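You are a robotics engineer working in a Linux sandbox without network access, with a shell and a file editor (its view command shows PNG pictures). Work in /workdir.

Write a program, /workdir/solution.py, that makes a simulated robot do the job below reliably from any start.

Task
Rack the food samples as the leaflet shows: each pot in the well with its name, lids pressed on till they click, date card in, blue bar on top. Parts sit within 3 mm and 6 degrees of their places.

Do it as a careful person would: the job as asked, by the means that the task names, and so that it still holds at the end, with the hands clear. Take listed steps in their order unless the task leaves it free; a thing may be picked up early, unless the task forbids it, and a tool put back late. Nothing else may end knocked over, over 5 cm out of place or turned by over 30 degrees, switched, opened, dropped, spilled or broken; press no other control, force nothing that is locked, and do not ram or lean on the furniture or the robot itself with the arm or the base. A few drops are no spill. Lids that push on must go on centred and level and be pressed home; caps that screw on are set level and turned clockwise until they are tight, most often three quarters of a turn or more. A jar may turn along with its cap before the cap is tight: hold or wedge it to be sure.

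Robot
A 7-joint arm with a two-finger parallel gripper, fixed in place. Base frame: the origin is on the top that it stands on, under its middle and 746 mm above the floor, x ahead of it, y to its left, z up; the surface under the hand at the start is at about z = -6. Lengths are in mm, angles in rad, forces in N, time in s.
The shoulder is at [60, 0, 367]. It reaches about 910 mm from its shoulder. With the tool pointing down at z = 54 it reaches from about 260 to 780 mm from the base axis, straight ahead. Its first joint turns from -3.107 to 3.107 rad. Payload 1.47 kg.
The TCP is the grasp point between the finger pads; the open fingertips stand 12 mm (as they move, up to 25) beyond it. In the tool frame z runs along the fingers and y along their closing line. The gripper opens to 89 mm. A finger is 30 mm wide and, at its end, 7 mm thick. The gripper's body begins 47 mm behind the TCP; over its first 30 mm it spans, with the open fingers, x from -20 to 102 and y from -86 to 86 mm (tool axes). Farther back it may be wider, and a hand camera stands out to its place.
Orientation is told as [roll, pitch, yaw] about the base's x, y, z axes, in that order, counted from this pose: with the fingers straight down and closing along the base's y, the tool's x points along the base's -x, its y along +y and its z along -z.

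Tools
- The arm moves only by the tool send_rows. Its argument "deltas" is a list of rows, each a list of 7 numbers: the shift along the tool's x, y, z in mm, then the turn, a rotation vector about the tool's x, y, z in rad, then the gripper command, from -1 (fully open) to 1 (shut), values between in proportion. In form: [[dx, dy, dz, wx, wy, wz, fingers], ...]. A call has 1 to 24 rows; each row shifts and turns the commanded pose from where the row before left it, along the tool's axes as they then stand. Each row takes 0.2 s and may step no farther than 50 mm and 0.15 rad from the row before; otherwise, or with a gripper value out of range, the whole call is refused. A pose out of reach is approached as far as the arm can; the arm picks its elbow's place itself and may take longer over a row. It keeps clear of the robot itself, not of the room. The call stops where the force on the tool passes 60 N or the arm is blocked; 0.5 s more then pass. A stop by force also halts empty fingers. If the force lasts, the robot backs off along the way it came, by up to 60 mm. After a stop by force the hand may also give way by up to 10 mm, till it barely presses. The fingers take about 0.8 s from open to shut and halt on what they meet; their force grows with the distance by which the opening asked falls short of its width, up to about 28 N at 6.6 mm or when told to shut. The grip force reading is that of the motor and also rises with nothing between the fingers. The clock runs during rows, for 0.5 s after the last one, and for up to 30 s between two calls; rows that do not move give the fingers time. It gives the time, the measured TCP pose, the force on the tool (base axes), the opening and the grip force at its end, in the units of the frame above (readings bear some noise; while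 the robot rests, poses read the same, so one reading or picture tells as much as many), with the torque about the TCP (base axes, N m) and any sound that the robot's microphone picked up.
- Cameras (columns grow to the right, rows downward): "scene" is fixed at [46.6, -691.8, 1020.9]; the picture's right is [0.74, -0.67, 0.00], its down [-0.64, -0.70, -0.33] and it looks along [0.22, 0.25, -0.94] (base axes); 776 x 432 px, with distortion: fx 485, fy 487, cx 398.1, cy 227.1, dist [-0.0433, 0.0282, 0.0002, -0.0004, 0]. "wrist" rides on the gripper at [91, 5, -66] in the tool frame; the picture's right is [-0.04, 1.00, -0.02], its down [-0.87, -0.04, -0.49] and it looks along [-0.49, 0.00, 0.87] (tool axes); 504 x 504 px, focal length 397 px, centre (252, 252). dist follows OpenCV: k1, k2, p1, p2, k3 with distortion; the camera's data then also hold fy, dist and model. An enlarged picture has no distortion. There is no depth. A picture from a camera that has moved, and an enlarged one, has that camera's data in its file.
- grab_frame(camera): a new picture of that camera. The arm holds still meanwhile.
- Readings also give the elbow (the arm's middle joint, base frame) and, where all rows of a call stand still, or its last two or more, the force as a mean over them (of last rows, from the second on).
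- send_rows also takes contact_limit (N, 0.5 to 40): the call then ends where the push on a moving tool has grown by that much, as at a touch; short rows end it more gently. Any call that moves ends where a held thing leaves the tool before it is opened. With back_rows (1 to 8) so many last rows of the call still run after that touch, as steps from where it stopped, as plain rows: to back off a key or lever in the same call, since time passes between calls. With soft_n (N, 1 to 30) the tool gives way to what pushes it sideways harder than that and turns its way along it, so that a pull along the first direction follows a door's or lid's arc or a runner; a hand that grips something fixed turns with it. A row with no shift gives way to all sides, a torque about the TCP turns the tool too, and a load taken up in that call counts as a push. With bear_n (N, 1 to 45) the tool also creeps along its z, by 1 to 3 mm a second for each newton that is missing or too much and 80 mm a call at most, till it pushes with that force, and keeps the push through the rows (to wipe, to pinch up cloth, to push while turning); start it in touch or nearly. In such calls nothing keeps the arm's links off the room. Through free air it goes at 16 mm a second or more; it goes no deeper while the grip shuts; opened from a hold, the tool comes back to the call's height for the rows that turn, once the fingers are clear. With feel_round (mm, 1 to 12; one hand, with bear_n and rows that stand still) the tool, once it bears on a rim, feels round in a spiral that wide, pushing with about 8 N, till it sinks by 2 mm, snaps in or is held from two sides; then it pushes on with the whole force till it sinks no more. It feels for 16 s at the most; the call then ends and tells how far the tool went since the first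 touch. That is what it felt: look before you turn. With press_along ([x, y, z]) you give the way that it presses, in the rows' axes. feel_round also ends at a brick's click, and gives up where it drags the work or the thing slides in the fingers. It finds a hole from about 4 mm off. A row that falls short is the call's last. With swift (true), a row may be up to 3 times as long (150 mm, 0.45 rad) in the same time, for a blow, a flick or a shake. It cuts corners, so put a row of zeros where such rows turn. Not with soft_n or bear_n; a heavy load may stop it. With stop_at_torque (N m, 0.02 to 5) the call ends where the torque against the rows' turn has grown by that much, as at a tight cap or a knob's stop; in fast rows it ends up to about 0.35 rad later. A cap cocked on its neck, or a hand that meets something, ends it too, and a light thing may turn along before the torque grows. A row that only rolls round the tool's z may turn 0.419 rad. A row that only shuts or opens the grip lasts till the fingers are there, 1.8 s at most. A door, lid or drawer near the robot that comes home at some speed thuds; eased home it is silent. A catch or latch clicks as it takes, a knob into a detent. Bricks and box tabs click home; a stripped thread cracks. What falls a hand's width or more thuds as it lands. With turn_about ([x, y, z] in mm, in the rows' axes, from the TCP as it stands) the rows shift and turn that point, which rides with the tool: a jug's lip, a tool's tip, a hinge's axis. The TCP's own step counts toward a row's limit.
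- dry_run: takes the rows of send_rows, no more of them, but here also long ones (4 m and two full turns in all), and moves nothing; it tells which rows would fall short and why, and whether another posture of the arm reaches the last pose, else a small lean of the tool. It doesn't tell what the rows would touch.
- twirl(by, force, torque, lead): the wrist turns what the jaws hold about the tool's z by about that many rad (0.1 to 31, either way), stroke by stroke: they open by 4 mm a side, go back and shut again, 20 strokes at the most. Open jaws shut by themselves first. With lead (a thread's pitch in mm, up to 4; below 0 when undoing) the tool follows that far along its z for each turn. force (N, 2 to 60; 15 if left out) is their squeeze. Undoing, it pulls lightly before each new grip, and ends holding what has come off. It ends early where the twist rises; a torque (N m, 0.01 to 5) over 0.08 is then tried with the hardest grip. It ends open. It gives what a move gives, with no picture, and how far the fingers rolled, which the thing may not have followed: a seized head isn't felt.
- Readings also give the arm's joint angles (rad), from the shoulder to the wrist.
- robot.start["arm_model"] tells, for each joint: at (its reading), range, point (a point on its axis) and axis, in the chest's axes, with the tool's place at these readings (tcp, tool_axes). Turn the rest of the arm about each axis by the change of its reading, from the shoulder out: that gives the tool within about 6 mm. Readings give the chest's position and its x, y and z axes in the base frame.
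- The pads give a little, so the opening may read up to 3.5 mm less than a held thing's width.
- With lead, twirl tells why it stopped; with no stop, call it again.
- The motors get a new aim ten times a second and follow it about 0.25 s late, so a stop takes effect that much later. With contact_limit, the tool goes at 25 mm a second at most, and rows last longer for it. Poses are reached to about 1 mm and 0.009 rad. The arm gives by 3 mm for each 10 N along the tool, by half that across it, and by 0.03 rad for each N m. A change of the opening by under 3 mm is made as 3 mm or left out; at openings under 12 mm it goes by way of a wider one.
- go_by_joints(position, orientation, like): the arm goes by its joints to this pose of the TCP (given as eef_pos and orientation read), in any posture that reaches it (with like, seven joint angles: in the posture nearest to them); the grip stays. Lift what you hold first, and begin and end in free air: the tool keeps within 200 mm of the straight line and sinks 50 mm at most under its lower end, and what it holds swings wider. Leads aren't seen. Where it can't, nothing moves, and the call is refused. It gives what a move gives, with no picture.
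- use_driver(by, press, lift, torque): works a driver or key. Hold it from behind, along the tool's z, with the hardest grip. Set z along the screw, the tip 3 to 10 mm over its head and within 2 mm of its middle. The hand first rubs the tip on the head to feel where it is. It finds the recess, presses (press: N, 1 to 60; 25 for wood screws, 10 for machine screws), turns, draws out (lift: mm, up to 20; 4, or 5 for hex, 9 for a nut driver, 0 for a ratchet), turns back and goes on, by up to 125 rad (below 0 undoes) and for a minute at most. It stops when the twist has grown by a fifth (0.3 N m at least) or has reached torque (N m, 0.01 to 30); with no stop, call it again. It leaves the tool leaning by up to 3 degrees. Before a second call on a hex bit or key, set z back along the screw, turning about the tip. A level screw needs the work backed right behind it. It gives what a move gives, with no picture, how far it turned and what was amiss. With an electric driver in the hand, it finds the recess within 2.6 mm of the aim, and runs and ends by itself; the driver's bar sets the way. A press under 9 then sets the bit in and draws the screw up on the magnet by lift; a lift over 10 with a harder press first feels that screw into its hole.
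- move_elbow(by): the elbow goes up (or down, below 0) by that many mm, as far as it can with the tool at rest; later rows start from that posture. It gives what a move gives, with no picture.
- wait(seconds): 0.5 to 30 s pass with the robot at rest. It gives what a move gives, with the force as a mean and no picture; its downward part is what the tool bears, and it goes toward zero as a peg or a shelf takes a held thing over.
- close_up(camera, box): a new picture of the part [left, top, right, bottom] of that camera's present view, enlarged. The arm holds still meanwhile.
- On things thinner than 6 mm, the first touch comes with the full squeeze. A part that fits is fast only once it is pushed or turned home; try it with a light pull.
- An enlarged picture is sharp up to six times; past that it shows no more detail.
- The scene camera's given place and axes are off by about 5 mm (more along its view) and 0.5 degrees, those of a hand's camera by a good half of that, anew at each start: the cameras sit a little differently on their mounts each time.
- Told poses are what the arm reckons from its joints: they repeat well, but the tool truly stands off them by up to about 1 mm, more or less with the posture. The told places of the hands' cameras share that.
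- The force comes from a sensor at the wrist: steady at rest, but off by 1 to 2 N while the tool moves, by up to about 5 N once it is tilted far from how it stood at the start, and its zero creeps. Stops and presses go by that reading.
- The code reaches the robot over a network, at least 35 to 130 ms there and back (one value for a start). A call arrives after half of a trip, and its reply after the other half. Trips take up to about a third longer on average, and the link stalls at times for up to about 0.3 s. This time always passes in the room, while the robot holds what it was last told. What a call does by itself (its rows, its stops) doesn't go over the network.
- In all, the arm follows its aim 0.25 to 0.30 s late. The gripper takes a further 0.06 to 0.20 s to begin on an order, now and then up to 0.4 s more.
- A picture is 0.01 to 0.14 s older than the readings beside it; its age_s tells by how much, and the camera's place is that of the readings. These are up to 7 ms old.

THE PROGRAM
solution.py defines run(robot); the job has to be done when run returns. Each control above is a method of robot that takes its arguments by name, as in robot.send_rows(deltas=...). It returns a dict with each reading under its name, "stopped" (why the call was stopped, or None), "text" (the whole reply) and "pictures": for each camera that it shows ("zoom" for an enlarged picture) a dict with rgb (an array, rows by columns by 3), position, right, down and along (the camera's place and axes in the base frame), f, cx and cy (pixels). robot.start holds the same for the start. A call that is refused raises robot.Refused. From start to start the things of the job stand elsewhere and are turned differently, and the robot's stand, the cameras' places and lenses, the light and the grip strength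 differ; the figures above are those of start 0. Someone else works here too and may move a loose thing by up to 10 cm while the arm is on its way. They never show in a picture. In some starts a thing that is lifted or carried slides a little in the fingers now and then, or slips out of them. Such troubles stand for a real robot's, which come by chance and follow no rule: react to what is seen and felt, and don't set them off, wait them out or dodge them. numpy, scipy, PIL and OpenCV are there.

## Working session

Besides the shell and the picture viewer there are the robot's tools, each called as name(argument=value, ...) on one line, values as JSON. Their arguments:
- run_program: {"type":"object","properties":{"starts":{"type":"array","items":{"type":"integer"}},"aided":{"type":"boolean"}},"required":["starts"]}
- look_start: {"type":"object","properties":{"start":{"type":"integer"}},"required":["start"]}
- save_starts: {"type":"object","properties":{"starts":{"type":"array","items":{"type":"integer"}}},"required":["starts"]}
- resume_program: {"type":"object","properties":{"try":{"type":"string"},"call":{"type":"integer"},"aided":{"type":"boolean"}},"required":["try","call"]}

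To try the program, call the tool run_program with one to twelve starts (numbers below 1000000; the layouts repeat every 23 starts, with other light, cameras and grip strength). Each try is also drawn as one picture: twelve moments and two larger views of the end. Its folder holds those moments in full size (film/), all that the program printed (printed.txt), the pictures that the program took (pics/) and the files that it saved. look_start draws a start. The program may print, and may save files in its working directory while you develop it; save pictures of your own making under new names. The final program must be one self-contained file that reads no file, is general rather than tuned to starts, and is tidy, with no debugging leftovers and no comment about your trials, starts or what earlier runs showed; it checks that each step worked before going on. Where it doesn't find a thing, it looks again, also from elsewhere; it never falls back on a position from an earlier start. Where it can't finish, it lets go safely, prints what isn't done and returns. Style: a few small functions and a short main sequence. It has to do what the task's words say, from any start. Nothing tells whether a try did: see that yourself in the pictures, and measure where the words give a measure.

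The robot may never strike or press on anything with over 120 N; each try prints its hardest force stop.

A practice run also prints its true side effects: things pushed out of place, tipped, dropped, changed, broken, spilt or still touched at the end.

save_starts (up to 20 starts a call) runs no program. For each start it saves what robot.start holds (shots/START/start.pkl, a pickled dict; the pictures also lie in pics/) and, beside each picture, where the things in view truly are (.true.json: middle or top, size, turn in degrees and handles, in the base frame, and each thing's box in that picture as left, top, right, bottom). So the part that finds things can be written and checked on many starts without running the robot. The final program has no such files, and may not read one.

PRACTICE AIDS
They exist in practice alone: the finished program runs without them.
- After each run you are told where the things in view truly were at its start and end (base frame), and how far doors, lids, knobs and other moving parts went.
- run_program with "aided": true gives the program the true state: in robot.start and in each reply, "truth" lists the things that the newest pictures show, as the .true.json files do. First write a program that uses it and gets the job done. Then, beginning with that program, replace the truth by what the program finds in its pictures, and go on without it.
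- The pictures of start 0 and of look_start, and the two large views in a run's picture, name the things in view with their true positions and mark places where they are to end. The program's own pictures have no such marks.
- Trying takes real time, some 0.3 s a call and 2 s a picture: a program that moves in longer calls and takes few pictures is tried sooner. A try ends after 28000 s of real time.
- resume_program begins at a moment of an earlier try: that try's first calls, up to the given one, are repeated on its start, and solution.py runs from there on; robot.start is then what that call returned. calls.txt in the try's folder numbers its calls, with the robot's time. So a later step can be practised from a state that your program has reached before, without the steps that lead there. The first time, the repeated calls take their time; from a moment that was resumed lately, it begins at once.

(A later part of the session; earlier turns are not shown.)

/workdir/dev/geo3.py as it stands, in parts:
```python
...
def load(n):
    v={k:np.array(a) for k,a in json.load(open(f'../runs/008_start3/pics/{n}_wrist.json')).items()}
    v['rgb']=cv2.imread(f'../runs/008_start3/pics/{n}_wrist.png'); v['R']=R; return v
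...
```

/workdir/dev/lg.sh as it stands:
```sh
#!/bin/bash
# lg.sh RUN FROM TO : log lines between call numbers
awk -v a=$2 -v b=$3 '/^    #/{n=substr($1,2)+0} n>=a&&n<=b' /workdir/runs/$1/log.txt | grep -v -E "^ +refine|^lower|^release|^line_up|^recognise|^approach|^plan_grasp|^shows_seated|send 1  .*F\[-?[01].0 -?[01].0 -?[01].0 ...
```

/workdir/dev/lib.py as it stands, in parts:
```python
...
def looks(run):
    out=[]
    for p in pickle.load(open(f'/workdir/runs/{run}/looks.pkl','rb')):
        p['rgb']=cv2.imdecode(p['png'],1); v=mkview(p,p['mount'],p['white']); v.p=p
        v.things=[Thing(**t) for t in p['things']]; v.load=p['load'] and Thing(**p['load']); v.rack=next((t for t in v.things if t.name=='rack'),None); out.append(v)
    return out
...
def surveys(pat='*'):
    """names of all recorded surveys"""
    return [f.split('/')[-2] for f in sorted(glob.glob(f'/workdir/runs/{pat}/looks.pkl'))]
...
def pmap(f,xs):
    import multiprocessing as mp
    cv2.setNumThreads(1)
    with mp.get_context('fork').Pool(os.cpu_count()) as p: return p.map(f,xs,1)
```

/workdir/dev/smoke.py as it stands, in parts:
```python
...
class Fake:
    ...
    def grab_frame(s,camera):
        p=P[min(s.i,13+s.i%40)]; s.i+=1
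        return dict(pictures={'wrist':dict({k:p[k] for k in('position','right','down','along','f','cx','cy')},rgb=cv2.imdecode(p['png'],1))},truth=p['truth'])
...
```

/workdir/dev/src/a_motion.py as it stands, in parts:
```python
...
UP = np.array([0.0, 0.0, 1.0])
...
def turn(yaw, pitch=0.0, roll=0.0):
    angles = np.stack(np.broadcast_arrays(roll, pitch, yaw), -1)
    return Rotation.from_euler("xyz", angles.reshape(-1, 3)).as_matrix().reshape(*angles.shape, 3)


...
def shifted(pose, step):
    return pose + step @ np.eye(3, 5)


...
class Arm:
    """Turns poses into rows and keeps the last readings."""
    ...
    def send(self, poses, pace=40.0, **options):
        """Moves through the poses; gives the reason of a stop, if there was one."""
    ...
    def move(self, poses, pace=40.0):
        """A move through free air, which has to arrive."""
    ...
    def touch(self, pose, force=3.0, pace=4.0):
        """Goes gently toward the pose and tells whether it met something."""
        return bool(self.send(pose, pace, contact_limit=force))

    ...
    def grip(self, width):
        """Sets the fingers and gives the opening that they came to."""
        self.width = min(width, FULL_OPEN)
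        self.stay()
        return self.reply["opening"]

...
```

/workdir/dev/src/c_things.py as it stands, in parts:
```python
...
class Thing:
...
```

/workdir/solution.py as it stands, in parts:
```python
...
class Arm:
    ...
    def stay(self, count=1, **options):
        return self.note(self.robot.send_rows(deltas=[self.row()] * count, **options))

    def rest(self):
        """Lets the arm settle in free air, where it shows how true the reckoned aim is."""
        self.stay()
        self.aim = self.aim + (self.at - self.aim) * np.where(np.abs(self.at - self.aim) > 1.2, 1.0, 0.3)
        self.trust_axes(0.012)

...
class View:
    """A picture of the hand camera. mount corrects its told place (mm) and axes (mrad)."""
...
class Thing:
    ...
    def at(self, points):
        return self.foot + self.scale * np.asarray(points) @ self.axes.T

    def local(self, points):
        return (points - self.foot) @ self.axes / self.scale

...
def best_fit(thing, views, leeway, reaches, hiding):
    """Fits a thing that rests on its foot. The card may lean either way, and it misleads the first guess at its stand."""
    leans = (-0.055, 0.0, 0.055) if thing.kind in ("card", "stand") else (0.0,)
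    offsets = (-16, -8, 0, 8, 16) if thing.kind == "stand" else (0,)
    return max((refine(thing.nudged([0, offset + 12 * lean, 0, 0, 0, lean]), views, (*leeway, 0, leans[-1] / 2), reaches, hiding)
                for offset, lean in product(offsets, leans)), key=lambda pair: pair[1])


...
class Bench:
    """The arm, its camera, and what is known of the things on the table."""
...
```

run_program(starts=[41,72,80,81,82,83,84,85,86,87,88,89], aided=true)

```text
start 41: the program ran to its end; ended at 643 s after 395 calls; force stops 0; side effects: none; picture: runs/029_start41/film.png
truly, at the start (base frame, mm): sample rack middle [359.0, 291.0, 45.0], turned -98.0 degrees; stew sample pot middle [159.0, 392.0, 27.0], turned -52.0 degrees; rice sample pot middle [223.0, 503.0, 27.0], turned 63.0 degrees; peas sample pot middle [390.0, 725.0, 27.0], turned 124.0 degrees; beetroot sample pot middle [540.0, 485.0, 27.0], turned -12.0 degrees; custard sample pot middle [429.0, 562.0, 27.0], turned 179.0 degrees; date card middle [443.0, 100.0, 60.0], turned -110.0 degrees; keeper bar middle [241.0, 212.0, 14.0], turned -101.0 degrees; pot lid middle [159.0, 6.0, 5.0], turned -97.0 degrees; pot lid middle [324.0, -93.0, 5.0], turned -140.0 degrees; pot lid middle [474.0, 282.0, 5.0], turned 39.0 degrees; pot lid middle [338.0, 62.0, 5.0], turned -152.0 degrees; pot lid middle [128.0, 325.0, 5.0], turned -130.0 degrees; card stand middle [446.0, 99.0, 11.0], turned -110.0 degrees; leaflet middle [661.0, 285.0, 138.0], turned -101.0 degrees
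truly, at the end (base frame, mm): sample rack middle [359.0, 291.0, 45.0], turned -98.0 degrees; stew sample pot middle [378.0, 413.0, 39.0], turned -44.0 degrees; rice sample pot middle [371.0, 352.0, 39.0], turned 71.0 degrees; peas sample pot middle [360.0, 290.0, 39.0], turned 147.0 degrees; beetroot sample pot middle [352.0, 229.0, 39.0], turned 10.0 degrees; custard sample pot middle [346.0, 170.0, 39.0], turned -163.0 degrees; date card middle [411.0, 283.0, 68.0], turned -97.0 degrees; keeper bar middle [361.0, 292.0, 88.0], turned -98.0 degrees; pot lid middle [346.0, 170.0, 64.0], turned 15.0 degrees; pot lid middle [360.0, 290.0, 64.0], turned -45.0 degrees; pot lid middle [371.0, 352.0, 64.0], turned 136.0 degrees; pot lid middle [352.0, 229.0, 64.0], turned 7.0 degrees; pot lid middle [378.0, 413.0, 64.0], turned -122.0 degrees; card stand middle [446.0, 99.0, 11.0], turned -110.0 degrees; leaflet middle [661.0, 285.0, 138.0], turned -101.0 degrees

start 72: the program ran to its end; ended at 589 s after 353 calls; force stops 0; side effects: none; picture: runs/029_start72/film.png
truly, at the start (base frame, mm): sample rack middle [456.0, -108.0, 39.0], turned -46.0 degrees; stew sample pot middle [447.0, 88.0, 22.0], turned -95.0 degrees; rice sample pot middle [260.0, 178.0, 22.0], turned 22.0 degrees; peas sample pot middle [223.0, -158.0, 22.0], turned 110.0 degrees; beetroot sample pot middle [329.0, 150.0, 22.0], turned 142.0 degrees; date card middle [621.0, -94.0, 53.0], turned -40.0 degrees; keeper bar middle [396.0, -187.0, 9.0], turned -45.0 degrees; pot lid middle [311.0, -211.0, 0.0], turned 97.0 degrees; pot lid middle [341.0, -335.0, 0.0], turned 78.0 degrees; pot lid middle [515.0, -366.0, 0.0], turned -150.0 degrees; pot lid middle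 [681.0, -372.0, 0.0], turned 87.0 degrees; pot lid middle [604.0, -424.0, 0.0], turned -155.0 degrees; card stand middle [623.0, -92.0, 5.0], turned -40.0 degrees
truly, at the end (base frame, mm): sample rack middle [456.0, -108.0, 39.0], turned -46.0 degrees; stew sample pot middle [374.0, -21.0, 33.0], turned -125.0 degrees; rice sample pot middle [415.0, -63.0, 33.0], turned -39.0 degrees; peas sample pot middle [459.0, -106.0, 33.0], turned 109.0 degrees; beetroot sample pot middle [500.0, -150.0, 33.0], turned 65.0 degrees; date card middle [492.0, -73.0, 61.0], turned -46.0 degrees; keeper bar middle [457.0, -107.0, 81.0], turned -46.0 degrees; pot lid middle [500.0, -150.0, 58.0], turned 36.0 degrees; pot lid middle [540.0, -194.0, 58.0], turned 77.0 degrees; pot lid middle [459.0, -106.0, 58.0], turned -136.0 degrees; pot lid middle [415.0, -63.0, 58.0], turned 70.0 degrees; pot lid middle [374.0, -21.0, 58.0], turned 174.0 degrees; card stand middle [623.0, -92.0, 5.0], turned -40.0 degrees; leaflet middle [647.0, 106.0, 129.0], turned -46.0 degrees

start 80: the program ran to its end; ended at 590 s after 358 calls; force stops 0; side effects: none; picture: runs/029_start80/film.png
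truly, at the start (base frame, mm): sample rack middle [448.0, 224.0, 38.0], turned 0.0 degrees; stew sample pot middle [231.0, 325.0, 21.0], turned 95.0 degrees; rice sample pot middle [218.0, 66.0, 21.0], turned 12.0 degrees; peas sample pot middle [76.0, 330.0, 21.0], turned 17.0 degrees; custard sample pot middle [345.0, 360.0, 21.0], turned 143.0 degrees; date card middle [495.0, 338.0, 54.0], turned 15.0 degrees; keeper bar middle [456.0, 115.0, 8.0], turned -5.0 degrees; pot lid middle [398.0, 13.0, -1.0], turned 139.0 degrees; pot lid middle [553.0, 1.0, -1.0], turned -138.0 degrees; pot lid middle [766.0, 54.0, -1.0], turned 124.0 degrees; pot lid middle [714.0, 248.0, -1.0], turned 158.0 degrees; pot lid middle [697.0, 78.0, -1.0], turned -124.0 degrees
truly, at the end (base frame, mm): sample rack middle [448.0, 224.0, 38.0], turned 0.0 degrees; rice sample pot middle [387.0, 226.0, 33.0], turned -47.0 degrees; date card middle [448.0, 270.0, 61.0], turned 0.0 degrees; keeper bar middle [449.0, 226.0, 81.0], turned 0.0 degrees; pot lid middle [447.0, 225.0, 58.0], turned 139.0 degrees; pot lid middle [568.0, 225.0, 58.0], turned -138.0 degrees; pot lid middle [387.0, 226.0, 58.0], turned 123.0 degrees; pot lid middle [507.0, 225.0, 58.0], turned 142.0 degrees; pot lid middle [328.0, 226.0, 58.0], turned -125.0 degrees; card stand middle [495.0, 335.0, 5.0], turned 15.0 degrees; leaflet middle [453.0, 511.0, 130.0], turned -8.0 degrees

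start 81: the program ran to its end; ended at 575 s after 352 calls; force stops 0; side effects: none; picture: runs/029_start81/film.png
truly, at the start (base frame, mm): sample rack middle [294.0, 318.0, 41.0], turned -1.0 degrees; stew sample pot middle [-8.0, 273.0, 25.0], turned -145.0 degrees; rice sample pot middle [198.0, 451.0, 25.0], turned 133.0 degrees; peas sample pot middle [89.0, 424.0, 25.0], turned 167.0 degrees; beetroot sample pot middle [302.0, 77.0, 25.0], turned 88.0 degrees; custard sample pot middle [-66.0, 367.0, 25.0], turned -116.0 degrees; date card middle [358.0, 517.0, 54.0], turned 14.0 degrees; keeper bar middle [255.0, 193.0, 14.0], turned 14.0 degrees; pot lid middle [586.0, 272.0, 6.0], turned 141.0 degrees; pot lid middle [694.0, 245.0, 6.0], turned -151.0 degrees; pot lid middle [600.0, 187.0, 6.0], turned -68.0 degrees; pot lid middle [662.0, 357.0, 6.0], turned -161.0 degrees; pot lid middle [496.0, 540.0, 6.0], turned -41.0 degrees; leaflet middle [210.0, 645.0, 123.0], turned 4.0 degrees; card stand middle [357.0, 520.0, 11.0], turned 14.0 degrees
truly, at the end (base frame, mm): sample rack middle [294.0, 318.0, 41.0], turned -1.0 degrees; stew sample pot middle [186.0, 322.0, 36.0], turned 126.0 degrees; rice sample pot middle [239.0, 319.0, 36.0], turned 56.0 degrees; peas sample pot middle [294.0, 320.0, 36.0], turned 77.0 degrees; beetroot sample pot middle [347.0, 320.0, 36.0], turned 75.0 degrees; custard sample pot middle [402.0, 318.0, 36.0], turned 137.0 degrees; date card middle [294.0, 359.0, 61.0], turned 0.0 degrees; keeper bar middle [294.0, 319.0, 79.0], turned 0.0 degrees; pot lid middle [239.0, 319.0, 58.0], turned 81.0 degrees; pot lid middle [402.0, 318.0, 58.0], turned -167.0 degrees; pot lid middle [347.0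, 320.0, 58.0], turned -82.0 degrees; pot lid middle [186.0, 322.0, 58.0], turned 167.0 degrees; pot lid middle [294.0, 320.0, 58.0], turned -86.0 degrees; card stand middle [357.0, 520.0, 11.0], turned 14.0 degrees; leaflet middle [210.0, 645.0, 123.0], turned 4.0 degrees

start 82: the program ran to its end; ended at 463 s after 288 calls; force stops 0; side effects: none; picture: runs/029_start82/film.png
truly, at the start (base frame, mm): sample rack middle [481.0, 11.0, 39.0], turned -51.0 degrees; stew sample pot middle [408.0, 307.0, 21.0], turned -55.0 degrees; rice sample pot middle [185.0, 322.0, 21.0], turned 177.0 degrees; peas sample pot middle [305.0, 201.0, 21.0], turned -57.0 degrees; beetroot sample pot middle [194.0, 146.0, 21.0], turned 23.0 degrees; custard sample pot middle [248.0, 3.0, 21.0], turned -26.0 degrees; date card middle [696.0, 35.0, 54.0], turned -35.0 degrees; keeper bar middle [349.0, -165.0, 8.0], turned -21.0 degrees; pot lid middle [797.0, -209.0, -1.0], turned -131.0 degrees; pot lid middle [515.0, -304.0, -1.0], turned -117.0 degrees; pot lid middle [558.0, 123.0, -1.0], turned -99.0 degrees; pot lid middle [659.0, -149.0, -1.0], turned 43.0 degrees; pot lid middle [846.0, -60.0, -1.0], turned -22.0 degrees; leaflet middle [739.0, 226.0, 133.0], turned -36.0 degrees
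truly, at the end (base frame, mm): sample rack middle [481.0, 11.0, 39.0], turned -51.0 degrees; rice sample pot middle [445.0, 59.0, 33.0], turned 52.0 degrees; peas sample pot middle [483.0, 12.0, 33.0], turned -139.0 degrees; beetroot sample pot middle [522.0, -37.0, 33.0], turned -59.0 degrees; custard sample pot middle [561.0, -84.0, 33.0], turned -91.0 degrees; date card middle [696.0, 35.0, 54.0], turned -35.0 degrees; keeper bar middle [349.0, -165.0, 8.0], turned -21.0 degrees; pot lid middle [404.0, 107.0, 58.0], turned -167.0 degrees; pot lid middle [515.0, -304.0, -1.0], turned -117.0 degrees; pot lid middle [558.0, 123.0, -1.0], turned -99.0 degrees; pot lid middle [659.0, -149.0, -1.0], turned 43.0 degrees; pot lid middle [946.0, -57.0, -1.0], turned -27.0 degrees; card stand middle [695.0, 33.0, 4.0], turned -35.0 degrees; leaflet middle [739.0, 226.0, 133.0], turned -36.0 degrees
Stopped: the lid is not in its place. Not done: lids, date card, bar.

start 83: the program ran to its end; ended at 581 s after 343 calls; force stops 0; side effects: none; picture: runs/029_start83/film.png
truly, at the start (base frame, mm): sample rack middle [293.0, -312.0, 38.0], turned -89.0 degrees; stew sample pot middle [438.0, -221.0, 22.0], turned 104.0 degrees; rice sample pot middle [518.0, 15.0, 22.0], turned -86.0 degrees; peas sample pot middle [277.0, 141.0, 22.0], turned -96.0 degrees; beetroot sample pot middle [101.0, -150.0, 22.0], turned 148.0 degrees; custard sample pot middle [411.0, -19.0, 22.0], turned -134.0 degrees; date card middle [412.0, -468.0, 52.0], turned -107.0 degrees; keeper bar middle [194.0, -298.0, 10.0], turned -86.0 degrees; pot lid middle [93.0, -479.0, 1.0], turned 28.0 degrees; pot lid middle [268.0, -542.0, 1.0], turned 180.0 degrees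; pot lid middle [142.0, -636.0, 1.0], turned -73.0 degrees; pot lid middle [260.0, -686.0, 1.0], turned 55.0 degrees; pot lid middle [443.0, -565.0, 1.0], turned -75.0 degrees; card stand middle [409.0, -467.0, 6.0], turned -107.0 degrees
truly, at the end (base frame, mm): sample rack middle [293.0, -312.0, 38.0], turned -89.0 degrees; date card middle [336.0, -312.0, 59.0], turned -89.0 degrees; keeper bar middle [294.0, -313.0, 78.0], turned -89.0 degrees; pot lid middle [295.0, -368.0, 56.0], turned 29.0 degrees; pot lid middle [295.0, -311.0, 56.0], turned 167.0 degrees; pot lid middle [293.0, -255.0, 56.0], turned -72.0 degrees; pot lid middle [292.0, -200.0, 56.0], turned -137.0 degrees; pot lid middle [297.0, -426.0, 56.0], turned -73.0 degrees; card stand middle [409.0, -467.0, 6.0], turned -107.0 degrees; leaflet middle [566.0, -320.0, 124.0], turned -96.0 degrees

start 84: the program ran to its end; ended at 699 s after 410 calls; force stops 0; side effects: none; picture: runs/029_start84/film.png
truly, at the start (base frame, mm): sample rack middle [516.0, 282.0, 41.0], turned -121.0 degrees; stew sample pot middle [295.0, 287.0, 25.0], turned 45.0 degrees; rice sample pot middle [636.0, 247.0, 25.0], turned -176.0 degrees; peas sample pot middle [314.0, 460.0, 25.0], turned 96.0 degrees; beetroot sample pot middle [807.0, 401.0, 25.0], turned -8.0 degrees; custard sample pot middle [691.0, 503.0, 25.0], turned 134.0 degrees; date card middle [541.0, 64.0, 56.0], turned -103.0 degrees; keeper bar middle [411.0, 291.0, 13.0], turned -119.0 degrees; pot lid middle [320.0, 93.0, 4.0], turned -50.0 degrees; pot lid middle [331.0, -41.0, 4.0], turned 26.0 degrees; pot lid middle [184.0, 269.0, 4.0], turned 0.0 degrees; pot lid middle [402.0, 35.0, 4.0], turned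 -43.0 degrees; card stand middle [544.0, 63.0, 10.0], turned -103.0 degrees; leaflet middle [719.0, 59.0, 128.0], turned -120.0 degrees
truly, at the end (base frame, mm): sample rack middle [516.0, 282.0, 41.0], turned -121.0 degrees; beetroot sample pot middle [487.0, 232.0, 36.0], turned 49.0 degrees; custard sample pot middle [459.0, 182.0, 36.0], turned 148.0 degrees; date card middle [557.0, 257.0, 63.0], turned -120.0 degrees; keeper bar middle [518.0, 282.0, 82.0], turned -121.0 degrees; pot lid middle [487.0, 232.0, 60.0], turned -51.0 degrees; pot lid middle [546.0, 330.0, 60.0], turned 100.0 degrees; pot lid middle [574.0, 379.0, 60.0], turned 24.0 degrees; pot lid middle [459.0, 182.0, 60.0], turned -1.0 degrees; pot lid middle [517.0, 282.0, 60.0], turned 16.0 degrees; leaflet middle [719.0, 59.0, 128.0], turned -120.0 degrees; card stand middle [715.0, 333.0, 10.0], turned -157.0 degrees

start 85: the program ran to its end; ended at 670 s after 415 calls; force stops 0; side effects: none; picture: runs/029_start85/film.png
truly, at the start (base frame, mm): sample rack middle [335.0, 397.0, 41.0], turned 16.0 degrees; stew sample pot middle [368.0, 157.0, 23.0], turned 149.0 degrees; rice sample pot middle [66.0, 255.0, 23.0], turned 6.0 degrees; peas sample pot middle [379.0, 238.0, 23.0], turned -148.0 degrees; beetroot sample pot middle [236.0, 498.0, 23.0], turned 115.0 degrees; custard sample pot middle [-8.0, 452.0, 23.0], turned 125.0 degrees; date card middle [494.0, 569.0, 56.0], turned 14.0 degrees; keeper bar middle [375.0, 294.0, 10.0], turned 12.0 degrees; pot lid middle [521.0, 192.0, 0.0], turned -34.0 degrees; pot lid middle [611.0, 280.0, 0.0], turned 77.0 degrees; pot lid middle [318.0, 536.0, 0.0], turned -156.0 degrees; pot lid middle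 [681.0, 499.0, 0.0], turned 4.0 degrees; pot lid middle [731.0, 417.0, 0.0], turned -150.0 degrees; leaflet middle [277.0, 694.0, 136.0], turned 14.0 degrees; card stand middle [495.0, 566.0, 6.0], turned 14.0 degrees
truly, at the end (base frame, mm): sample rack middle [335.0, 397.0, 41.0], turned 16.0 degrees; stew sample pot middle [215.0, 365.0, 35.0], turned 120.0 degrees; rice sample pot middle [274.0, 383.0, 35.0], turned -68.0 degrees; peas sample pot middle [334.0, 398.0, 35.0], turned 151.0 degrees; beetroot sample pot middle [395.0, 416.0, 35.0], turned 176.0 degrees; custard sample pot middle [453.0, 433.0, 35.0], turned 35.0 degrees; date card middle [321.0, 448.0, 64.0], turned 16.0 degrees; keeper bar middle [335.0, 400.0, 85.0], turned 16.0 degrees; pot lid middle [334.0, 398.0, 61.0], turned -48.0 degrees; pot lid middle [215.0, 365.0, 61.0], turned 78.0 degrees; pot lid middle [453.0, 433.0, 61.0], turned 176.0 degrees; pot lid middle [274.0, 383.0, 61.0], turned -9.0 degrees; pot lid middle [395.0, 416.0, 61.0], turned -120.0 degrees

start 86: the program ran to its end; ended at 615 s after 381 calls; force stops 0; side effects: none; picture: runs/029_start86/film.png
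truly, at the start (base frame, mm): sample rack middle [468.0, 57.0, 32.0], turned -34.0 degrees; stew sample pot middle [88.0, 273.0, 17.0], turned -129.0 degrees; rice sample pot middle [196.0, -69.0, 17.0], turned -2.0 degrees; peas sample pot middle [266.0, 36.0, 17.0], turned -57.0 degrees; beetroot sample pot middle [240.0, 228.0, 17.0], turned -84.0 degrees; custard sample pot middle [347.0, 301.0, 17.0], turned 122.0 degrees; date card middle [580.0, 200.0, 46.0], turned -49.0 degrees; keeper bar middle [425.0, -83.0, 5.0], turned -34.0 degrees; pot lid middle [681.0, -253.0, -3.0], turned 164.0 degrees; pot lid middle [793.0, -194.0, -3.0], turned -61.0 degrees; pot lid middle [661.0, -53.0, -3.0], turned 119.0 degrees; pot lid middle [741.0, 94.0, -3.0], turned -141.0 degrees; pot lid middle [709.0, -130.0, -3.0], turned 155.0 degrees; card stand middle [582.0, 202.0, 2.0], turned -49.0 degrees; leaflet middle [595.0, 358.0, 116.0], turned -30.0 degrees
truly, at the end (base frame, mm): sample rack middle [469.0, 57.0, 32.0], turned -34.0 degrees; stew sample pot middle [377.0, 118.0, 27.0], turned 107.0 degrees; rice sample pot middle [423.0, 88.0, 27.0], turned -6.0 degrees; peas sample pot middle [470.0, 57.0, 27.0], turned -166.0 degrees; beetroot sample pot middle [515.0, 29.0, 27.0], turned -162.0 degrees; custard sample pot middle [562.0, -2.0, 27.0], turned 43.0 degrees; date card middle [491.0, 92.0, 52.0], turned -34.0 degrees; keeper bar middle [470.0, 57.0, 71.0], turned -34.0 degrees; pot lid middle [515.0, 29.0, 50.0], turned 146.0 degrees; pot lid middle [470.0, 57.0, 50.0], turned -79.0 degrees; pot lid middle [423.0, 88.0, 50.0], turned 101.0 degrees; pot lid middle [562.0, -2.0, 50.0], turned 170.0 degrees; pot lid middle [377.0, 118.0, 50.0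], turned 136.0 degrees; card stand middle [580.0, 205.0, 2.0], turned -51.0 degrees; leaflet middle [595.0, 358.0, 116.0], turned -30.0 degrees

start 87: the program ran to its end; ended at 572 s after 353 calls; force stops 0; side effects: none; picture: runs/029_start87/film.png
truly, at the start (base frame, mm): sample rack middle [359.0, 291.0, 45.0], turned -98.0 degrees; stew sample pot middle [159.0, 392.0, 27.0], turned -52.0 degrees; rice sample pot middle [223.0, 503.0, 27.0], turned 63.0 degrees; peas sample pot middle [390.0, 725.0, 27.0], turned 124.0 degrees; beetroot sample pot middle [540.0, 485.0, 27.0], turned -12.0 degrees; custard sample pot middle [429.0, 562.0, 27.0], turned 179.0 degrees; date card middle [443.0, 100.0, 60.0], turned -110.0 degrees; keeper bar middle [241.0, 212.0, 14.0], turned -101.0 degrees; pot lid middle [159.0, 6.0, 5.0], turned -97.0 degrees; pot lid middle [324.0, -93.0, 5.0], turned -140.0 degrees; pot lid middle [474.0, 282.0, 5.0], turned 39.0 degrees; pot lid middle [338.0, 62.0, 5.0], turned -152.0 degrees; pot lid middle [128.0, 325.0, 5.0], turned -130.0 degrees; leaflet middle [661.0, 285.0, 138.0], turned -101.0 degrees; card stand middle [446.0, 99.0, 11.0], turned -110.0 degrees
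truly, at the end (base frame, mm): sample rack middle [359.0, 291.0, 45.0], turned -98.0 degrees; stew sample pot middle [378.0, 413.0, 39.0], turned -44.0 degrees; rice sample pot middle [368.0, 352.0, 39.0], turned 70.0 degrees; peas sample pot middle [360.0, 290.0, 39.0], turned 146.0 degrees; beetroot sample pot middle [354.0, 231.0, 39.0], turned 11.0 degrees; custard sample pot middle [346.0, 170.0, 39.0], turned -158.0 degrees; date card middle [411.0, 283.0, 68.0], turned -98.0 degrees; keeper bar middle [361.0, 290.0, 88.0], turned -98.0 degrees; pot lid middle [346.0, 170.0, 64.0], turned 15.0 degrees; pot lid middle [354.0, 231.0, 64.0], turned -44.0 degrees; pot lid middle [360.0, 290.0, 64.0], turned 136.0 degrees; pot lid middle [368.0, 352.0, 64.0], turned 48.0 degrees; pot lid middle [378.0, 413.0, 64.0], turned -122.0 degrees; card stand middle [446.0, 99.0, 11.0], turned -110.0 degrees; leaflet middle [661.0, 285.0, 138.0], turned -101.0 degrees

start 88: the program ran to its end; ended at 658 s after 378 calls; force stops 0; side effects: none; picture: runs/029_start88/film.png
truly, at the start (base frame, mm): sample rack middle [400.0, -133.0, 39.0], turned -47.0 degrees; stew sample pot middle [272.0, 211.0, 21.0], turned 149.0 degrees; rice sample pot middle [192.0, -309.0, 21.0], turned -8.0 degrees; peas sample pot middle [167.0, -197.0, 21.0], turned -99.0 degrees; beetroot sample pot middle [494.0, -19.0, 21.0], turned -52.0 degrees; custard sample pot middle [199.0, 31.0, 21.0], turned 47.0 degrees; date card middle [570.0, -151.0, 54.0], turned -32.0 degrees; keeper bar middle [323.0, -249.0, 8.0], turned -43.0 degrees; pot lid middle [682.0, -421.0, -1.0], turned 138.0 degrees; pot lid middle [263.0, -429.0, -1.0], turned -115.0 degrees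; pot lid middle [742.0, -285.0, -1.0], turned -139.0 degrees; pot lid middle [370.0, -436.0, -1.0], turned -108.0 degrees; pot lid middle [592.0, -329.0, -1.0], turned 158.0 degrees; leaflet middle [656.0, 18.0, 133.0], turned -49.0 degrees; card stand middle [572.0, -149.0, 4.0], turned -32.0 degrees
truly, at the end (base frame, mm): sample rack middle [400.0, -133.0, 39.0], turned -47.0 degrees; stew sample pot middle [315.0, -41.0, 33.0], turned 54.0 degrees; rice sample pot middle [358.0, -86.0, 33.0], turned 5.0 degrees; peas sample pot middle [401.0, -130.0, 33.0], turned -83.0 degrees; beetroot sample pot middle [442.0, -177.0, 33.0], turned 6.0 degrees; custard sample pot middle [487.0, -222.0, 33.0], turned -15.0 degrees; date card middle [434.0, -100.0, 62.0], turned -47.0 degrees; keeper bar middle [402.0, -133.0, 82.0], turned -47.0 degrees; pot lid middle [401.0, -130.0, 58.0], turned 107.0 degrees; pot lid middle [315.0, -41.0, 58.0], turned -101.0 degrees; pot lid middle [487.0, -222.0, 58.0], turned -126.0 degrees; pot lid middle [358.0, -86.0, 58.0], turned -95.0 degrees; pot lid middle [442.0, -177.0, 58.0], turned 142.0 degrees; card stand middle [572.0, -149.0, 4.0], turned -32.0 degrees; leaflet middle [656.0, 18.0, 133.0], turned -49.0 degrees

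start 89: the program ran to its end; ended at 735 s after 430 calls; force stops 0; side effects: none; picture: runs/029_start89/film.png
truly, at the start (base frame, mm): sample rack middle [440.0, -38.0, 44.0], turned -48.0 degrees; stew sample pot middle [178.0, 163.0, 27.0], turned 178.0 degrees; rice sample pot middle [192.0, 66.0, 27.0], turned -108.0 degrees; peas sample pot middle [262.0, 282.0, 27.0], turned -81.0 degrees; beetroot sample pot middle [313.0, 160.0, 27.0], turned -123.0 degrees; custard sample pot middle [473.0, 141.0, 27.0], turned 92.0 degrees; date card middle [614.0, -65.0, 60.0], turned -51.0 degrees; keeper bar middle [314.0, -136.0, 13.0], turned 144.0 degrees; pot lid middle [472.0, -330.0, 4.0], turned -164.0 degrees; pot lid middle [806.0, -164.0, 4.0], turned 50.0 degrees; pot lid middle [418.0, -409.0, 4.0], turned -118.0 degrees; pot lid middle [657.0, -353.0, 4.0], turned -152.0 degrees; pot lid middle [683.0, -241.0, 4.0], turned -27.0 degrees
truly, at the end (base frame, mm): sample rack middle [440.0, -38.0, 44.0], turned -48.0 degrees; date card middle [475.0, -5.0, 67.0], turned -48.0 degrees; keeper bar middle [441.0, -36.0, 88.0], turned 132.0 degrees; pot lid middle [357.0, 55.0, 64.0], turned -152.0 degrees; pot lid middle [481.0, -82.0, 64.0], turned 91.0 degrees; pot lid middle [399.0, 9.0, 64.0], turned -121.0 degrees; pot lid middle [440.0, -36.0, 64.0], turned -170.0 degrees; pot lid middle [524.0, -127.0, 64.0], turned -60.0 degrees; card stand middle [616.0, -63.0, 10.0], turned -51.0 degrees; leaflet middle [683.0, 151.0, 138.0], turned -52.0 degrees
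```

```bash
cd /workdir/dev; python3 brief.py '029_*' | cut -c1-420; grep -n "TROUBLE" ../runs/029_start82/log.txt | cut -c1-150; grep -n "moved card stand" ../runs/029_start84/log.txt
```

```text
029_start41 pot:d1.3,m0.82,u4 lid:d1.7,m0.86 card:d0.8,m0.94 bar:d0.8,m0.16 | re | re | #362 insert the hand did not arrive (stopped in row 9: the held thing left the t | search bar
029_start72 pot:d1.3,m0.69,u9 lid:d1.7,m0.89 card:d0.6,m0.98 bar:d0.6,m0.78 | re | re
029_start80 pot:d1.6,m0.78,u6 lid:d1.0,m0.90 card:d1.1,m0.98 bar:d0.4,m0.81 | re
029_start81 pot:d1.0,m0.76,u7 lid:d1.5,m0.86 card:d1.0,m0.92 bar:d0.9,m0.89 | lid 7.1 | lid 8.0 | lid 7.5
029_start82 pot:d1.1,m0.78,u12 lid:d1.0,m0.00 | re | re | re | re | #217 take the lid is not between the fingers | search lid | #228 plan_grasp no way to take the lid | #228 approach no way to take the lid | search lid | #238 plan_grasp no way to take the lid | #238 approach no way to take the lid | search lid | #248 plan_grasp no way to take the lid | #248 approach no way to take the lid | search lid | #258 plan_gra
029_start83 pot:d1.0,m0.80,u4 lid:d0.9,m0.93 card:d1.4,m0.85 bar:d1.0,m0.86 | re
029_start84 pot:d1.2,m0.67,u6 lid:d1.5,m0.95 card:d3.9,m0.64 bar:d0.6,m0.74 | re | re | lid 8.3 | lid 7.1 | #340 take the card is not between the fingers | search card
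029_start85 pot:d0.9,m0.69,u51 lid:d0.7,m0.91 card:d1.0,m0.95 bar:d0.8,m0.76 | peas 5.6 | peas 5.6 | #108 take the beetroot is not between the fingers | search beetroot | lid 8.4 | re | re | lid 8.7
029_start86 pot:d1.7,m0.78,u7 lid:d1.2,m0.86 card:d1.6,m1.00 bar:d0.4,m0.80 | re | re | lid 9.3 | re
029_start87 pot:d1.3,m0.84,u6 lid:d1.3,m0.98 card:d0.8,m0.91 bar:d0.4,m0.73 | re | lid 4.0 | re
029_start88 pot:d0.7,m0.76,u5 lid:d1.5,m0.93 card:d0.7,m0.97 bar:d1.0,m0.77 | re | re | re | re | lid 8.2
029_start89 pot:d0.6,m0.78,u8 lid:d0.9,m0.95 card:d0.8,m0.94 bar:d0.6,m0.86 | re | re | re
510:!! TROUBLE in take the lid is not between the fingers
546:!! TROUBLE in plan_grasp no way to take the lid
547:!! TROUBLE in approach no way to take the lid
584:!! TROUBLE in plan_grasp no way to take the lid
585:!! TROUBLE in approach no way to take the lid
621:!! TROUBLE in plan_grasp no way to take the lid
622:!! TROUBLE in approach no way to take the lid
658:!! TROUBLE in plan_grasp no way to take the lid
659:!! TROUBLE in approach no way to take the lid
694:!! TROUBLE in plan_grasp no way to take the lid
695:!! TROUBLE in approach no way to take the lid
730:!! TROUBLE in plan_grasp no way to take the lid
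731:!! TROUBLE in approach no way to take the lid
760:!! TROUBLE in bring the lid is not in its place
657:      moved card stand [544.0, 63.0, 10.0] [715.0, 333.0, 10.0] tilt 0
```

```bash
cd /workdir/dev && cat > t23.py <<'E'
from lib import *
def one(run):
    P=pickle.load(open(f'/workdir/runs/{run}/looks.pkl','rb')); p=P[-1]
    T={u['name']:u for u in p['truth']}
    if 'date card' not in T or 'sample rack' not in T: return
    r=[Thing(**t) for t in p['things'] if t['name']=='rack'][0]
    c=T['date card']; d=(np.subtract(c['centre'],T['sample rack']['centre']))@turn(r.yaw)-np.array([0,46.5,21.6])*r.scale
    b=T.get('keeper bar'); e=b and (np.subtract(b['centre'],T['sample rack']['centre']))@turn(r.yaw)-np.array([0,1.5,40])*r.scale
    if np.abs(d).max()<10: return f"{run} s{r.scale:.2f} card {d.round(1)} tilt {c['tilt']} size {c['size']} bar {np.round(e,1)}"
print('\n'.join(x for x in pmap(one,surveys(sys.argv[1])) if x))
E
python3 t23.py '02[69]_*'; n=$(grep -A3 "^bring card" ../runs/029_start80/log.txt | grep -o "#[0-9]*" | head -1 | tr -d '#'); ./lg.sh 029_start80 $n $((n+18))
```

```text
026_start19 s1.07 card [ 0.1  2.6 -0.1] tilt 4 size [60.0, 3.0, 117.0] bar [0.7 0.5 0.2]
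026_start20 s1.07 card [-1.   2.6 -0.1] tilt 3 size [60.0, 3.0, 117.0] bar [-0.8  0.5  1.2]
026_start27 s1.00 card [-0.6  3.7  0.4] tilt 4 size [56.0, 3.0, 110.0] bar [1.1 0.5 1.1]
026_start33 s0.93 card [-0.8 -3.1 -0.2] tilt 5 size [52.0, 3.0, 103.0] bar [-0.9  0.7  1.7]
026_start35 s0.93 card [-0.4 -2.2 -0.1] tilt 4 size [52.0, 3.0, 102.0] bar [-0.  -0.4  0.8]
026_start41 s1.06 card [ 1.  -2.8  0.1] tilt 3 size [59.0, 3.0, 117.0] bar [-0.3  0.4  1.5]
026_start67 s0.95 card [-0.7 -2.3 -0.6] tilt 4 size [53.0, 3.0, 105.0] bar [-0.2  0.6  0.8]
026_start72 s1.03 card [-0.7 -1.1 -0.2] tilt 2 size [58.0, 3.0, 113.0] bar [0.7 0.6 1.9]
029_start41 s1.06 card [1.2 3.2 0.1] tilt 4 size [59.0, 3.0, 117.0] bar [-1.3  0.3  0.5]
029_start72 s1.03 card [-0.2  2.5 -0.2] tilt 2 size [58.0, 3.0, 113.0] bar [-0.  -0.1  0.9]
029_start80 s1.04 card [-0.1 -2.5  0.5] tilt 4 size [58.0, 3.0, 114.0] bar [1.  0.4 1.3]
029_start81 s0.93 card [-0.4 -2.3 -0.1] tilt 3 size [52.0, 3.0, 102.0] bar [-0.  -0.4  0.8]
029_start83 s0.98 card [ 0.9 -2.4 -0.1] tilt 3 size [54.0, 3.0, 107.0] bar [ 1.  -0.5  1. ]
029_start84 s0.99 card [0.7 2.  0.6] tilt 2 size [55.0, 3.0, 108.0] bar [-1.   0.2  1.4]
029_start85 s1.08 card [ 0.7  2.8 -0.3] tilt 3 size [60.0, 3.0, 118.0] bar [0.8 1.3 0.9]
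029_start86 s0.95 card [-0.9 -2.8 -0.5] tilt 4 size [53.0, 3.0, 104.0] bar [ 0.8 -0.9  1.1]
029_start87 s1.06 card [1.1 3.3 0.1] tilt 4 size [59.0, 3.0, 117.0] bar [0.7 0.5 0.6]
029_start88 s1.07 card [-0.7 -2.5 -0.2] tilt 3 size [60.0, 3.0, 117.0] bar [ 1.4 -0.2  0.1]
029_start89 s1.07 card [-0.7 -1.6 -0.1] tilt 3 size [60.0, 3.0, 117.0] bar [-0.8  0.5  1.3]
-> [496.14 336 99.68 0.25 0] stretch 475 spin -0.4 
#318 go_b 0  t526 [463.6 311.5 345] [0 0 -2.48] F[1 0 0] w24.8/0 q[0.8 0.1 -0.1 1.8 0 1.2 0]  
#319 send 7  t529 [495.9 335.8 169] [0 0 -2.89] F[1 -1 0] w24.8/0 q[0.8 0.5 -0.1 1.9 0.1 0.8 0.4]  
look 50 #321
-> err[1.3 0.3 -0.6] tilt 0/-3.2 true 0 dyaw 0.3
-> err[0.5 -3 -0.7] tilt 0/0 true 3 dyaw 0.3
take card card
#323 send 13 cl8 t534 [495.9 335.4 99.9] [0 0 -2.88] F[1 0 0] w24.8/0 q[0.8 0.6 -0.1 1.9 0.1 0.6 0.3]  
#324 send 1  t536 [495.9 335.4 99.9] [0 0 -2.88] F[1 0 0] w3.3/23 q[0.8 0.6 -0.1 1.9 0.1 0.6 0.3]  
#325 send 8  t538 [496.4 335.2 160.9] [0 0 -2.88] F[1 -1 0] w3.3/23 q[0.8 0.5 -0.1 1.9 0.1 0.8 0.3]  
insert
#326 send 6  t540 [449 273.9 172] [0 -0.01 3.13] F[1 0 0] w3.3/24 q[0.8 0.3 -0.2 2.2 0.1 0.7 0.6]  
#327 send 1  t541 [449.1 274.1 172.1] [0 -0.01 3.14] F[1 0 0] w3.3/23 q[0.8 0.3 -0.2 2.2 0.1 0.7 0.6]  
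moved date card [495, 338, 54] [449, 274, 126] tilt 0
look 51 #328
-> load card [0.9 1 -103.7] err[0.7 1.1 -0.3] tilt 0.3/0 true 0 dyaw -0.3
#329 send 1  t542 [448.3 272.5 171.9] [0 -0.01 3.13] F[1 0 0] w3.3/24 q[0.8 0.3 -0.2 2.2 0.1 0.7 0.6]  
#330 send 24 cl4 t548 [448.3 273 114.5] [0 0 3.14] F[1 -1 0] w3.3/24 q[0.8 0.4 -0.2 2.2 0.1 0.5 0.5]  
#331 send 6 cl4 t549 [448.3 273.2 107.3] [0 0 3.14] F[1 -1 0] w3.3/23 q[0.8 0.4 -0.2 2.2 0.2 0.5 0.5]  TOUCH 5
-> above 0.2
is_home
-> home True 0.2
#333 send 5  t552 [448.7 273.2 177.4] [0 0 3.14] F[1 -1 0] w14.9/0 q[0.8 0.2 -0.2 2.2 0.1 0.7 0.6]  
moved date card [449, 274, 126] [448, 270, 61] tilt 4
look 52 #336
-> seated card [-0.4 1] 0.98 
bring bar
```

View /workdir/runs/029_start80/film.png

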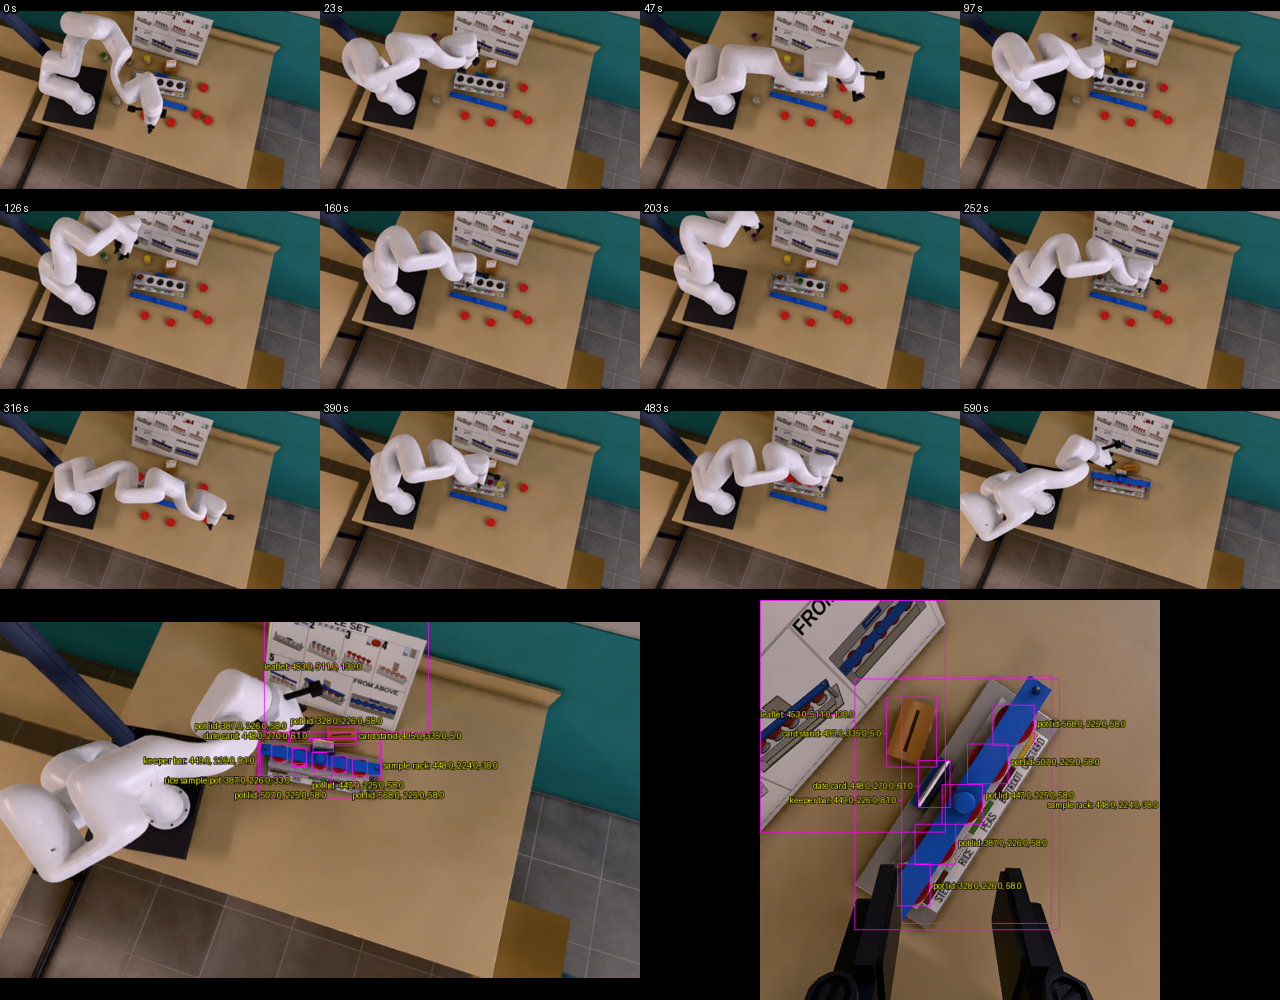

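```bash
cd /workdir/dev && cat src/a_motion.py > ../solution.py; cat >> ../solution.py <<'E'
def run(robot):
    arm = Arm(robot); arm.width = 0.0
    def T(d, F):
        r = robot.grab_frame(camera='wrist'); print(d, F, [(u['centre'], u['tilt']) for u in r['truth'] if 'date' in u['name'] or 'rack' in u['name']])
    seat = arm.pose
    for d in (2.2, -2.2, 1.2, -1.2, 3.2, -3.2):
        arm.send(shifted(seat, np.array([0, d, 0])), 1.0); F = arm.reply['ft_force']
        arm.grip(15); arm.move(shifted(arm.pose, 60*UP), 15); robot.wait(seconds=30); T(d, F)
        arm.grip(25); arm.move(shifted(seat, 60*UP)); arm.touch(seat, 8, 5); arm.grip(0)
        arm.move(shifted(seat, 10*UP), 4); arm.touch(shifted(seat, -5*UP), 4, 2.5)
    arm.grip(15); arm.move(shifted(arm.pose, 60*UP), 15)
E
```

```text
(no output)
```

resume_program(try="029_start80", call=331, aided=true)

```text
start 80: the program ran to its end; ended at 819 s after 68 calls; force stops 0; side effects: none; picture: runs/030_start80/film.png
truly, at the start (base frame, mm): sample rack middle [448.0, 224.0, 38.0], turned 0.0 degrees; stew sample pot middle [231.0, 325.0, 21.0], turned 95.0 degrees; rice sample pot middle [218.0, 66.0, 21.0], turned 12.0 degrees; peas sample pot middle [76.0, 330.0, 21.0], turned 17.0 degrees; custard sample pot middle [345.0, 360.0, 21.0], turned 143.0 degrees; date card middle [495.0, 338.0, 54.0], turned 15.0 degrees; keeper bar middle [456.0, 115.0, 8.0], turned -5.0 degrees; pot lid middle [398.0, 13.0, -1.0], turned 139.0 degrees; pot lid middle [553.0, 1.0, -1.0], turned -138.0 degrees; pot lid middle [766.0, 54.0, -1.0], turned 124.0 degrees; pot lid middle [714.0, 248.0, -1.0], turned 158.0 degrees; pot lid middle [697.0, 78.0, -1.0], turned -124.0 degrees
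truly, at the end (base frame, mm): sample rack middle [448.0, 224.0, 38.0], turned 0.0 degrees; rice sample pot middle [387.0, 226.0, 33.0], turned -47.0 degrees; peas sample pot middle [447.0, 225.0, 33.0], turned -74.0 degrees; beetroot sample pot middle [507.0, 225.0, 33.0], turned 126.0 degrees; date card middle [449.0, 275.0, 61.0], turned 0.0 degrees; keeper bar middle [456.0, 115.0, 8.0], turned -5.0 degrees; pot lid middle [447.0, 225.0, 58.0], turned 139.0 degrees; pot lid middle [568.0, 225.0, 58.0], turned -138.0 degrees; pot lid middle [387.0, 226.0, 58.0], turned 123.0 degrees; pot lid middle [507.0, 225.0, 58.0], turned 142.0 degrees; pot lid middle [328.0, 226.0, 58.0], turned -125.0 degrees; card stand middle [495.0, 335.0, 5.0], turned 15.0 degrees; leaflet middle [453.0, 511.0, 130.0], turned -8.0 degrees
2.2 [1.0, -0.6, -0.2] [([448.0, 224.0, 38.0], 0), ([448.0, 271.0, 61.0], 3)]
-2.2 [1.3, -0.6, -0.1] [([448.0, 224.0, 38.0], 0), ([448.0, 271.0, 61.0], 2)]
1.2 [1.5, -0.8, -0.2] [([448.0, 224.0, 38.0], 0), ([448.0, 276.0, 61.0], 4)]
-1.2 [1.5, -0.9, 0.5] [([448.0, 224.0, 38.0], 0), ([448.0, 270.0, 61.0], 5)]
3.2 [0.9, -0.8, 0.8] [([448.0, 224.0, 38.0], 0), ([448.0, 274.0, 61.0], 1)]
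-3.2 [1.2, -0.7, 0.5] [([448.0, 224.0, 38.0], 0), ([449.0, 270.0, 61.0], 5)]
```

```bash
cd /workdir/dev && python3 - <<'E' > x.py
import pickle
p=pickle.load(open('../runs/029_start80/looks.pkl','rb'))[52]; r=[t for t in p['things'] if t['name']=='rack'][0]
print(f"MOUNT=np.array({p['mount'].tolist()});WHITE=np.array({p['white'].tolist()});RACK=Thing('rack',np.array({r['foot'].tolist()}),{r['yaw']},{r['scale']})")
E
cat src/*.py x.py > ../solution.py; cat >> ../solution.py <<'E'
def run(robot):
    b = Bench(robot) if 'wrist' in robot.start.get('pictures', {}) else None
    if b is None:
        robot.start['pictures'] = robot.grab_frame(camera='wrist')['pictures']; b = Bench(robot)
    b.mount, b.white, b.rack = MOUNT, WHITE, RACK; b.things.append(RACK)
    arm = b.arm; arm.width = 0.0
    card = Thing('card', RACK.at([0, 45, 11]), RACK.yaw, RACK.scale)
    def T():
        r = robot.grab_frame(camera='wrist'); v = View(dict(r['pictures']['wrist'], tcp=arm.at), arm.axes, arm.reply['opening'], MOUNT, WHITE)
        f, m = best_fit(card, [v], (2, 2, 0, 0), (3.5, 2, 1.2), [RACK])
        u, = [u for u in r['truth'] if 'date' in u['name']]
        return f"[foot {card.local(f.foot)[1]:.1f} roll {np.degrees(f.roll):.1f} true {u['centre'][1]:.0f}/{u['tilt']}]"
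    seat = arm.pose
    for d, up in ((0, 0), (3, 0), (-3, 0), (3, 1), (-3, 1), (4, 1), (-4, 1), (5, 1)):
        arm.send(shifted(seat, np.array([0, 0, 3 * up])), 1.0)
        arm.send(shifted(seat, np.array([0, d, 3 * up])), 1.0); arm.send(shifted(seat, np.array([0, d, 0])), 1.0); arm.stay(3)
        s = f"{d} {up} y {arm.at[1] - card.foot[1]:.1f} F {arm.reply['ft_force']} " + T()
        arm.grip(15); s += T(); arm.move(shifted(arm.pose, 60*UP), 15); arm.rest(); s += T(); robot.wait(seconds=30); print(s + T())
        arm.grip(25); arm.move(shifted(seat, 60*UP)); arm.touch(seat, 8, 5); arm.grip(0)
        arm.move(shifted(seat, 10*UP), 4); arm.touch(shifted(seat, -5*UP), 4, 2.5)
    arm.grip(15); arm.move(shifted(arm.pose, 60*UP), 15)
E
```

```text
(no output)
```

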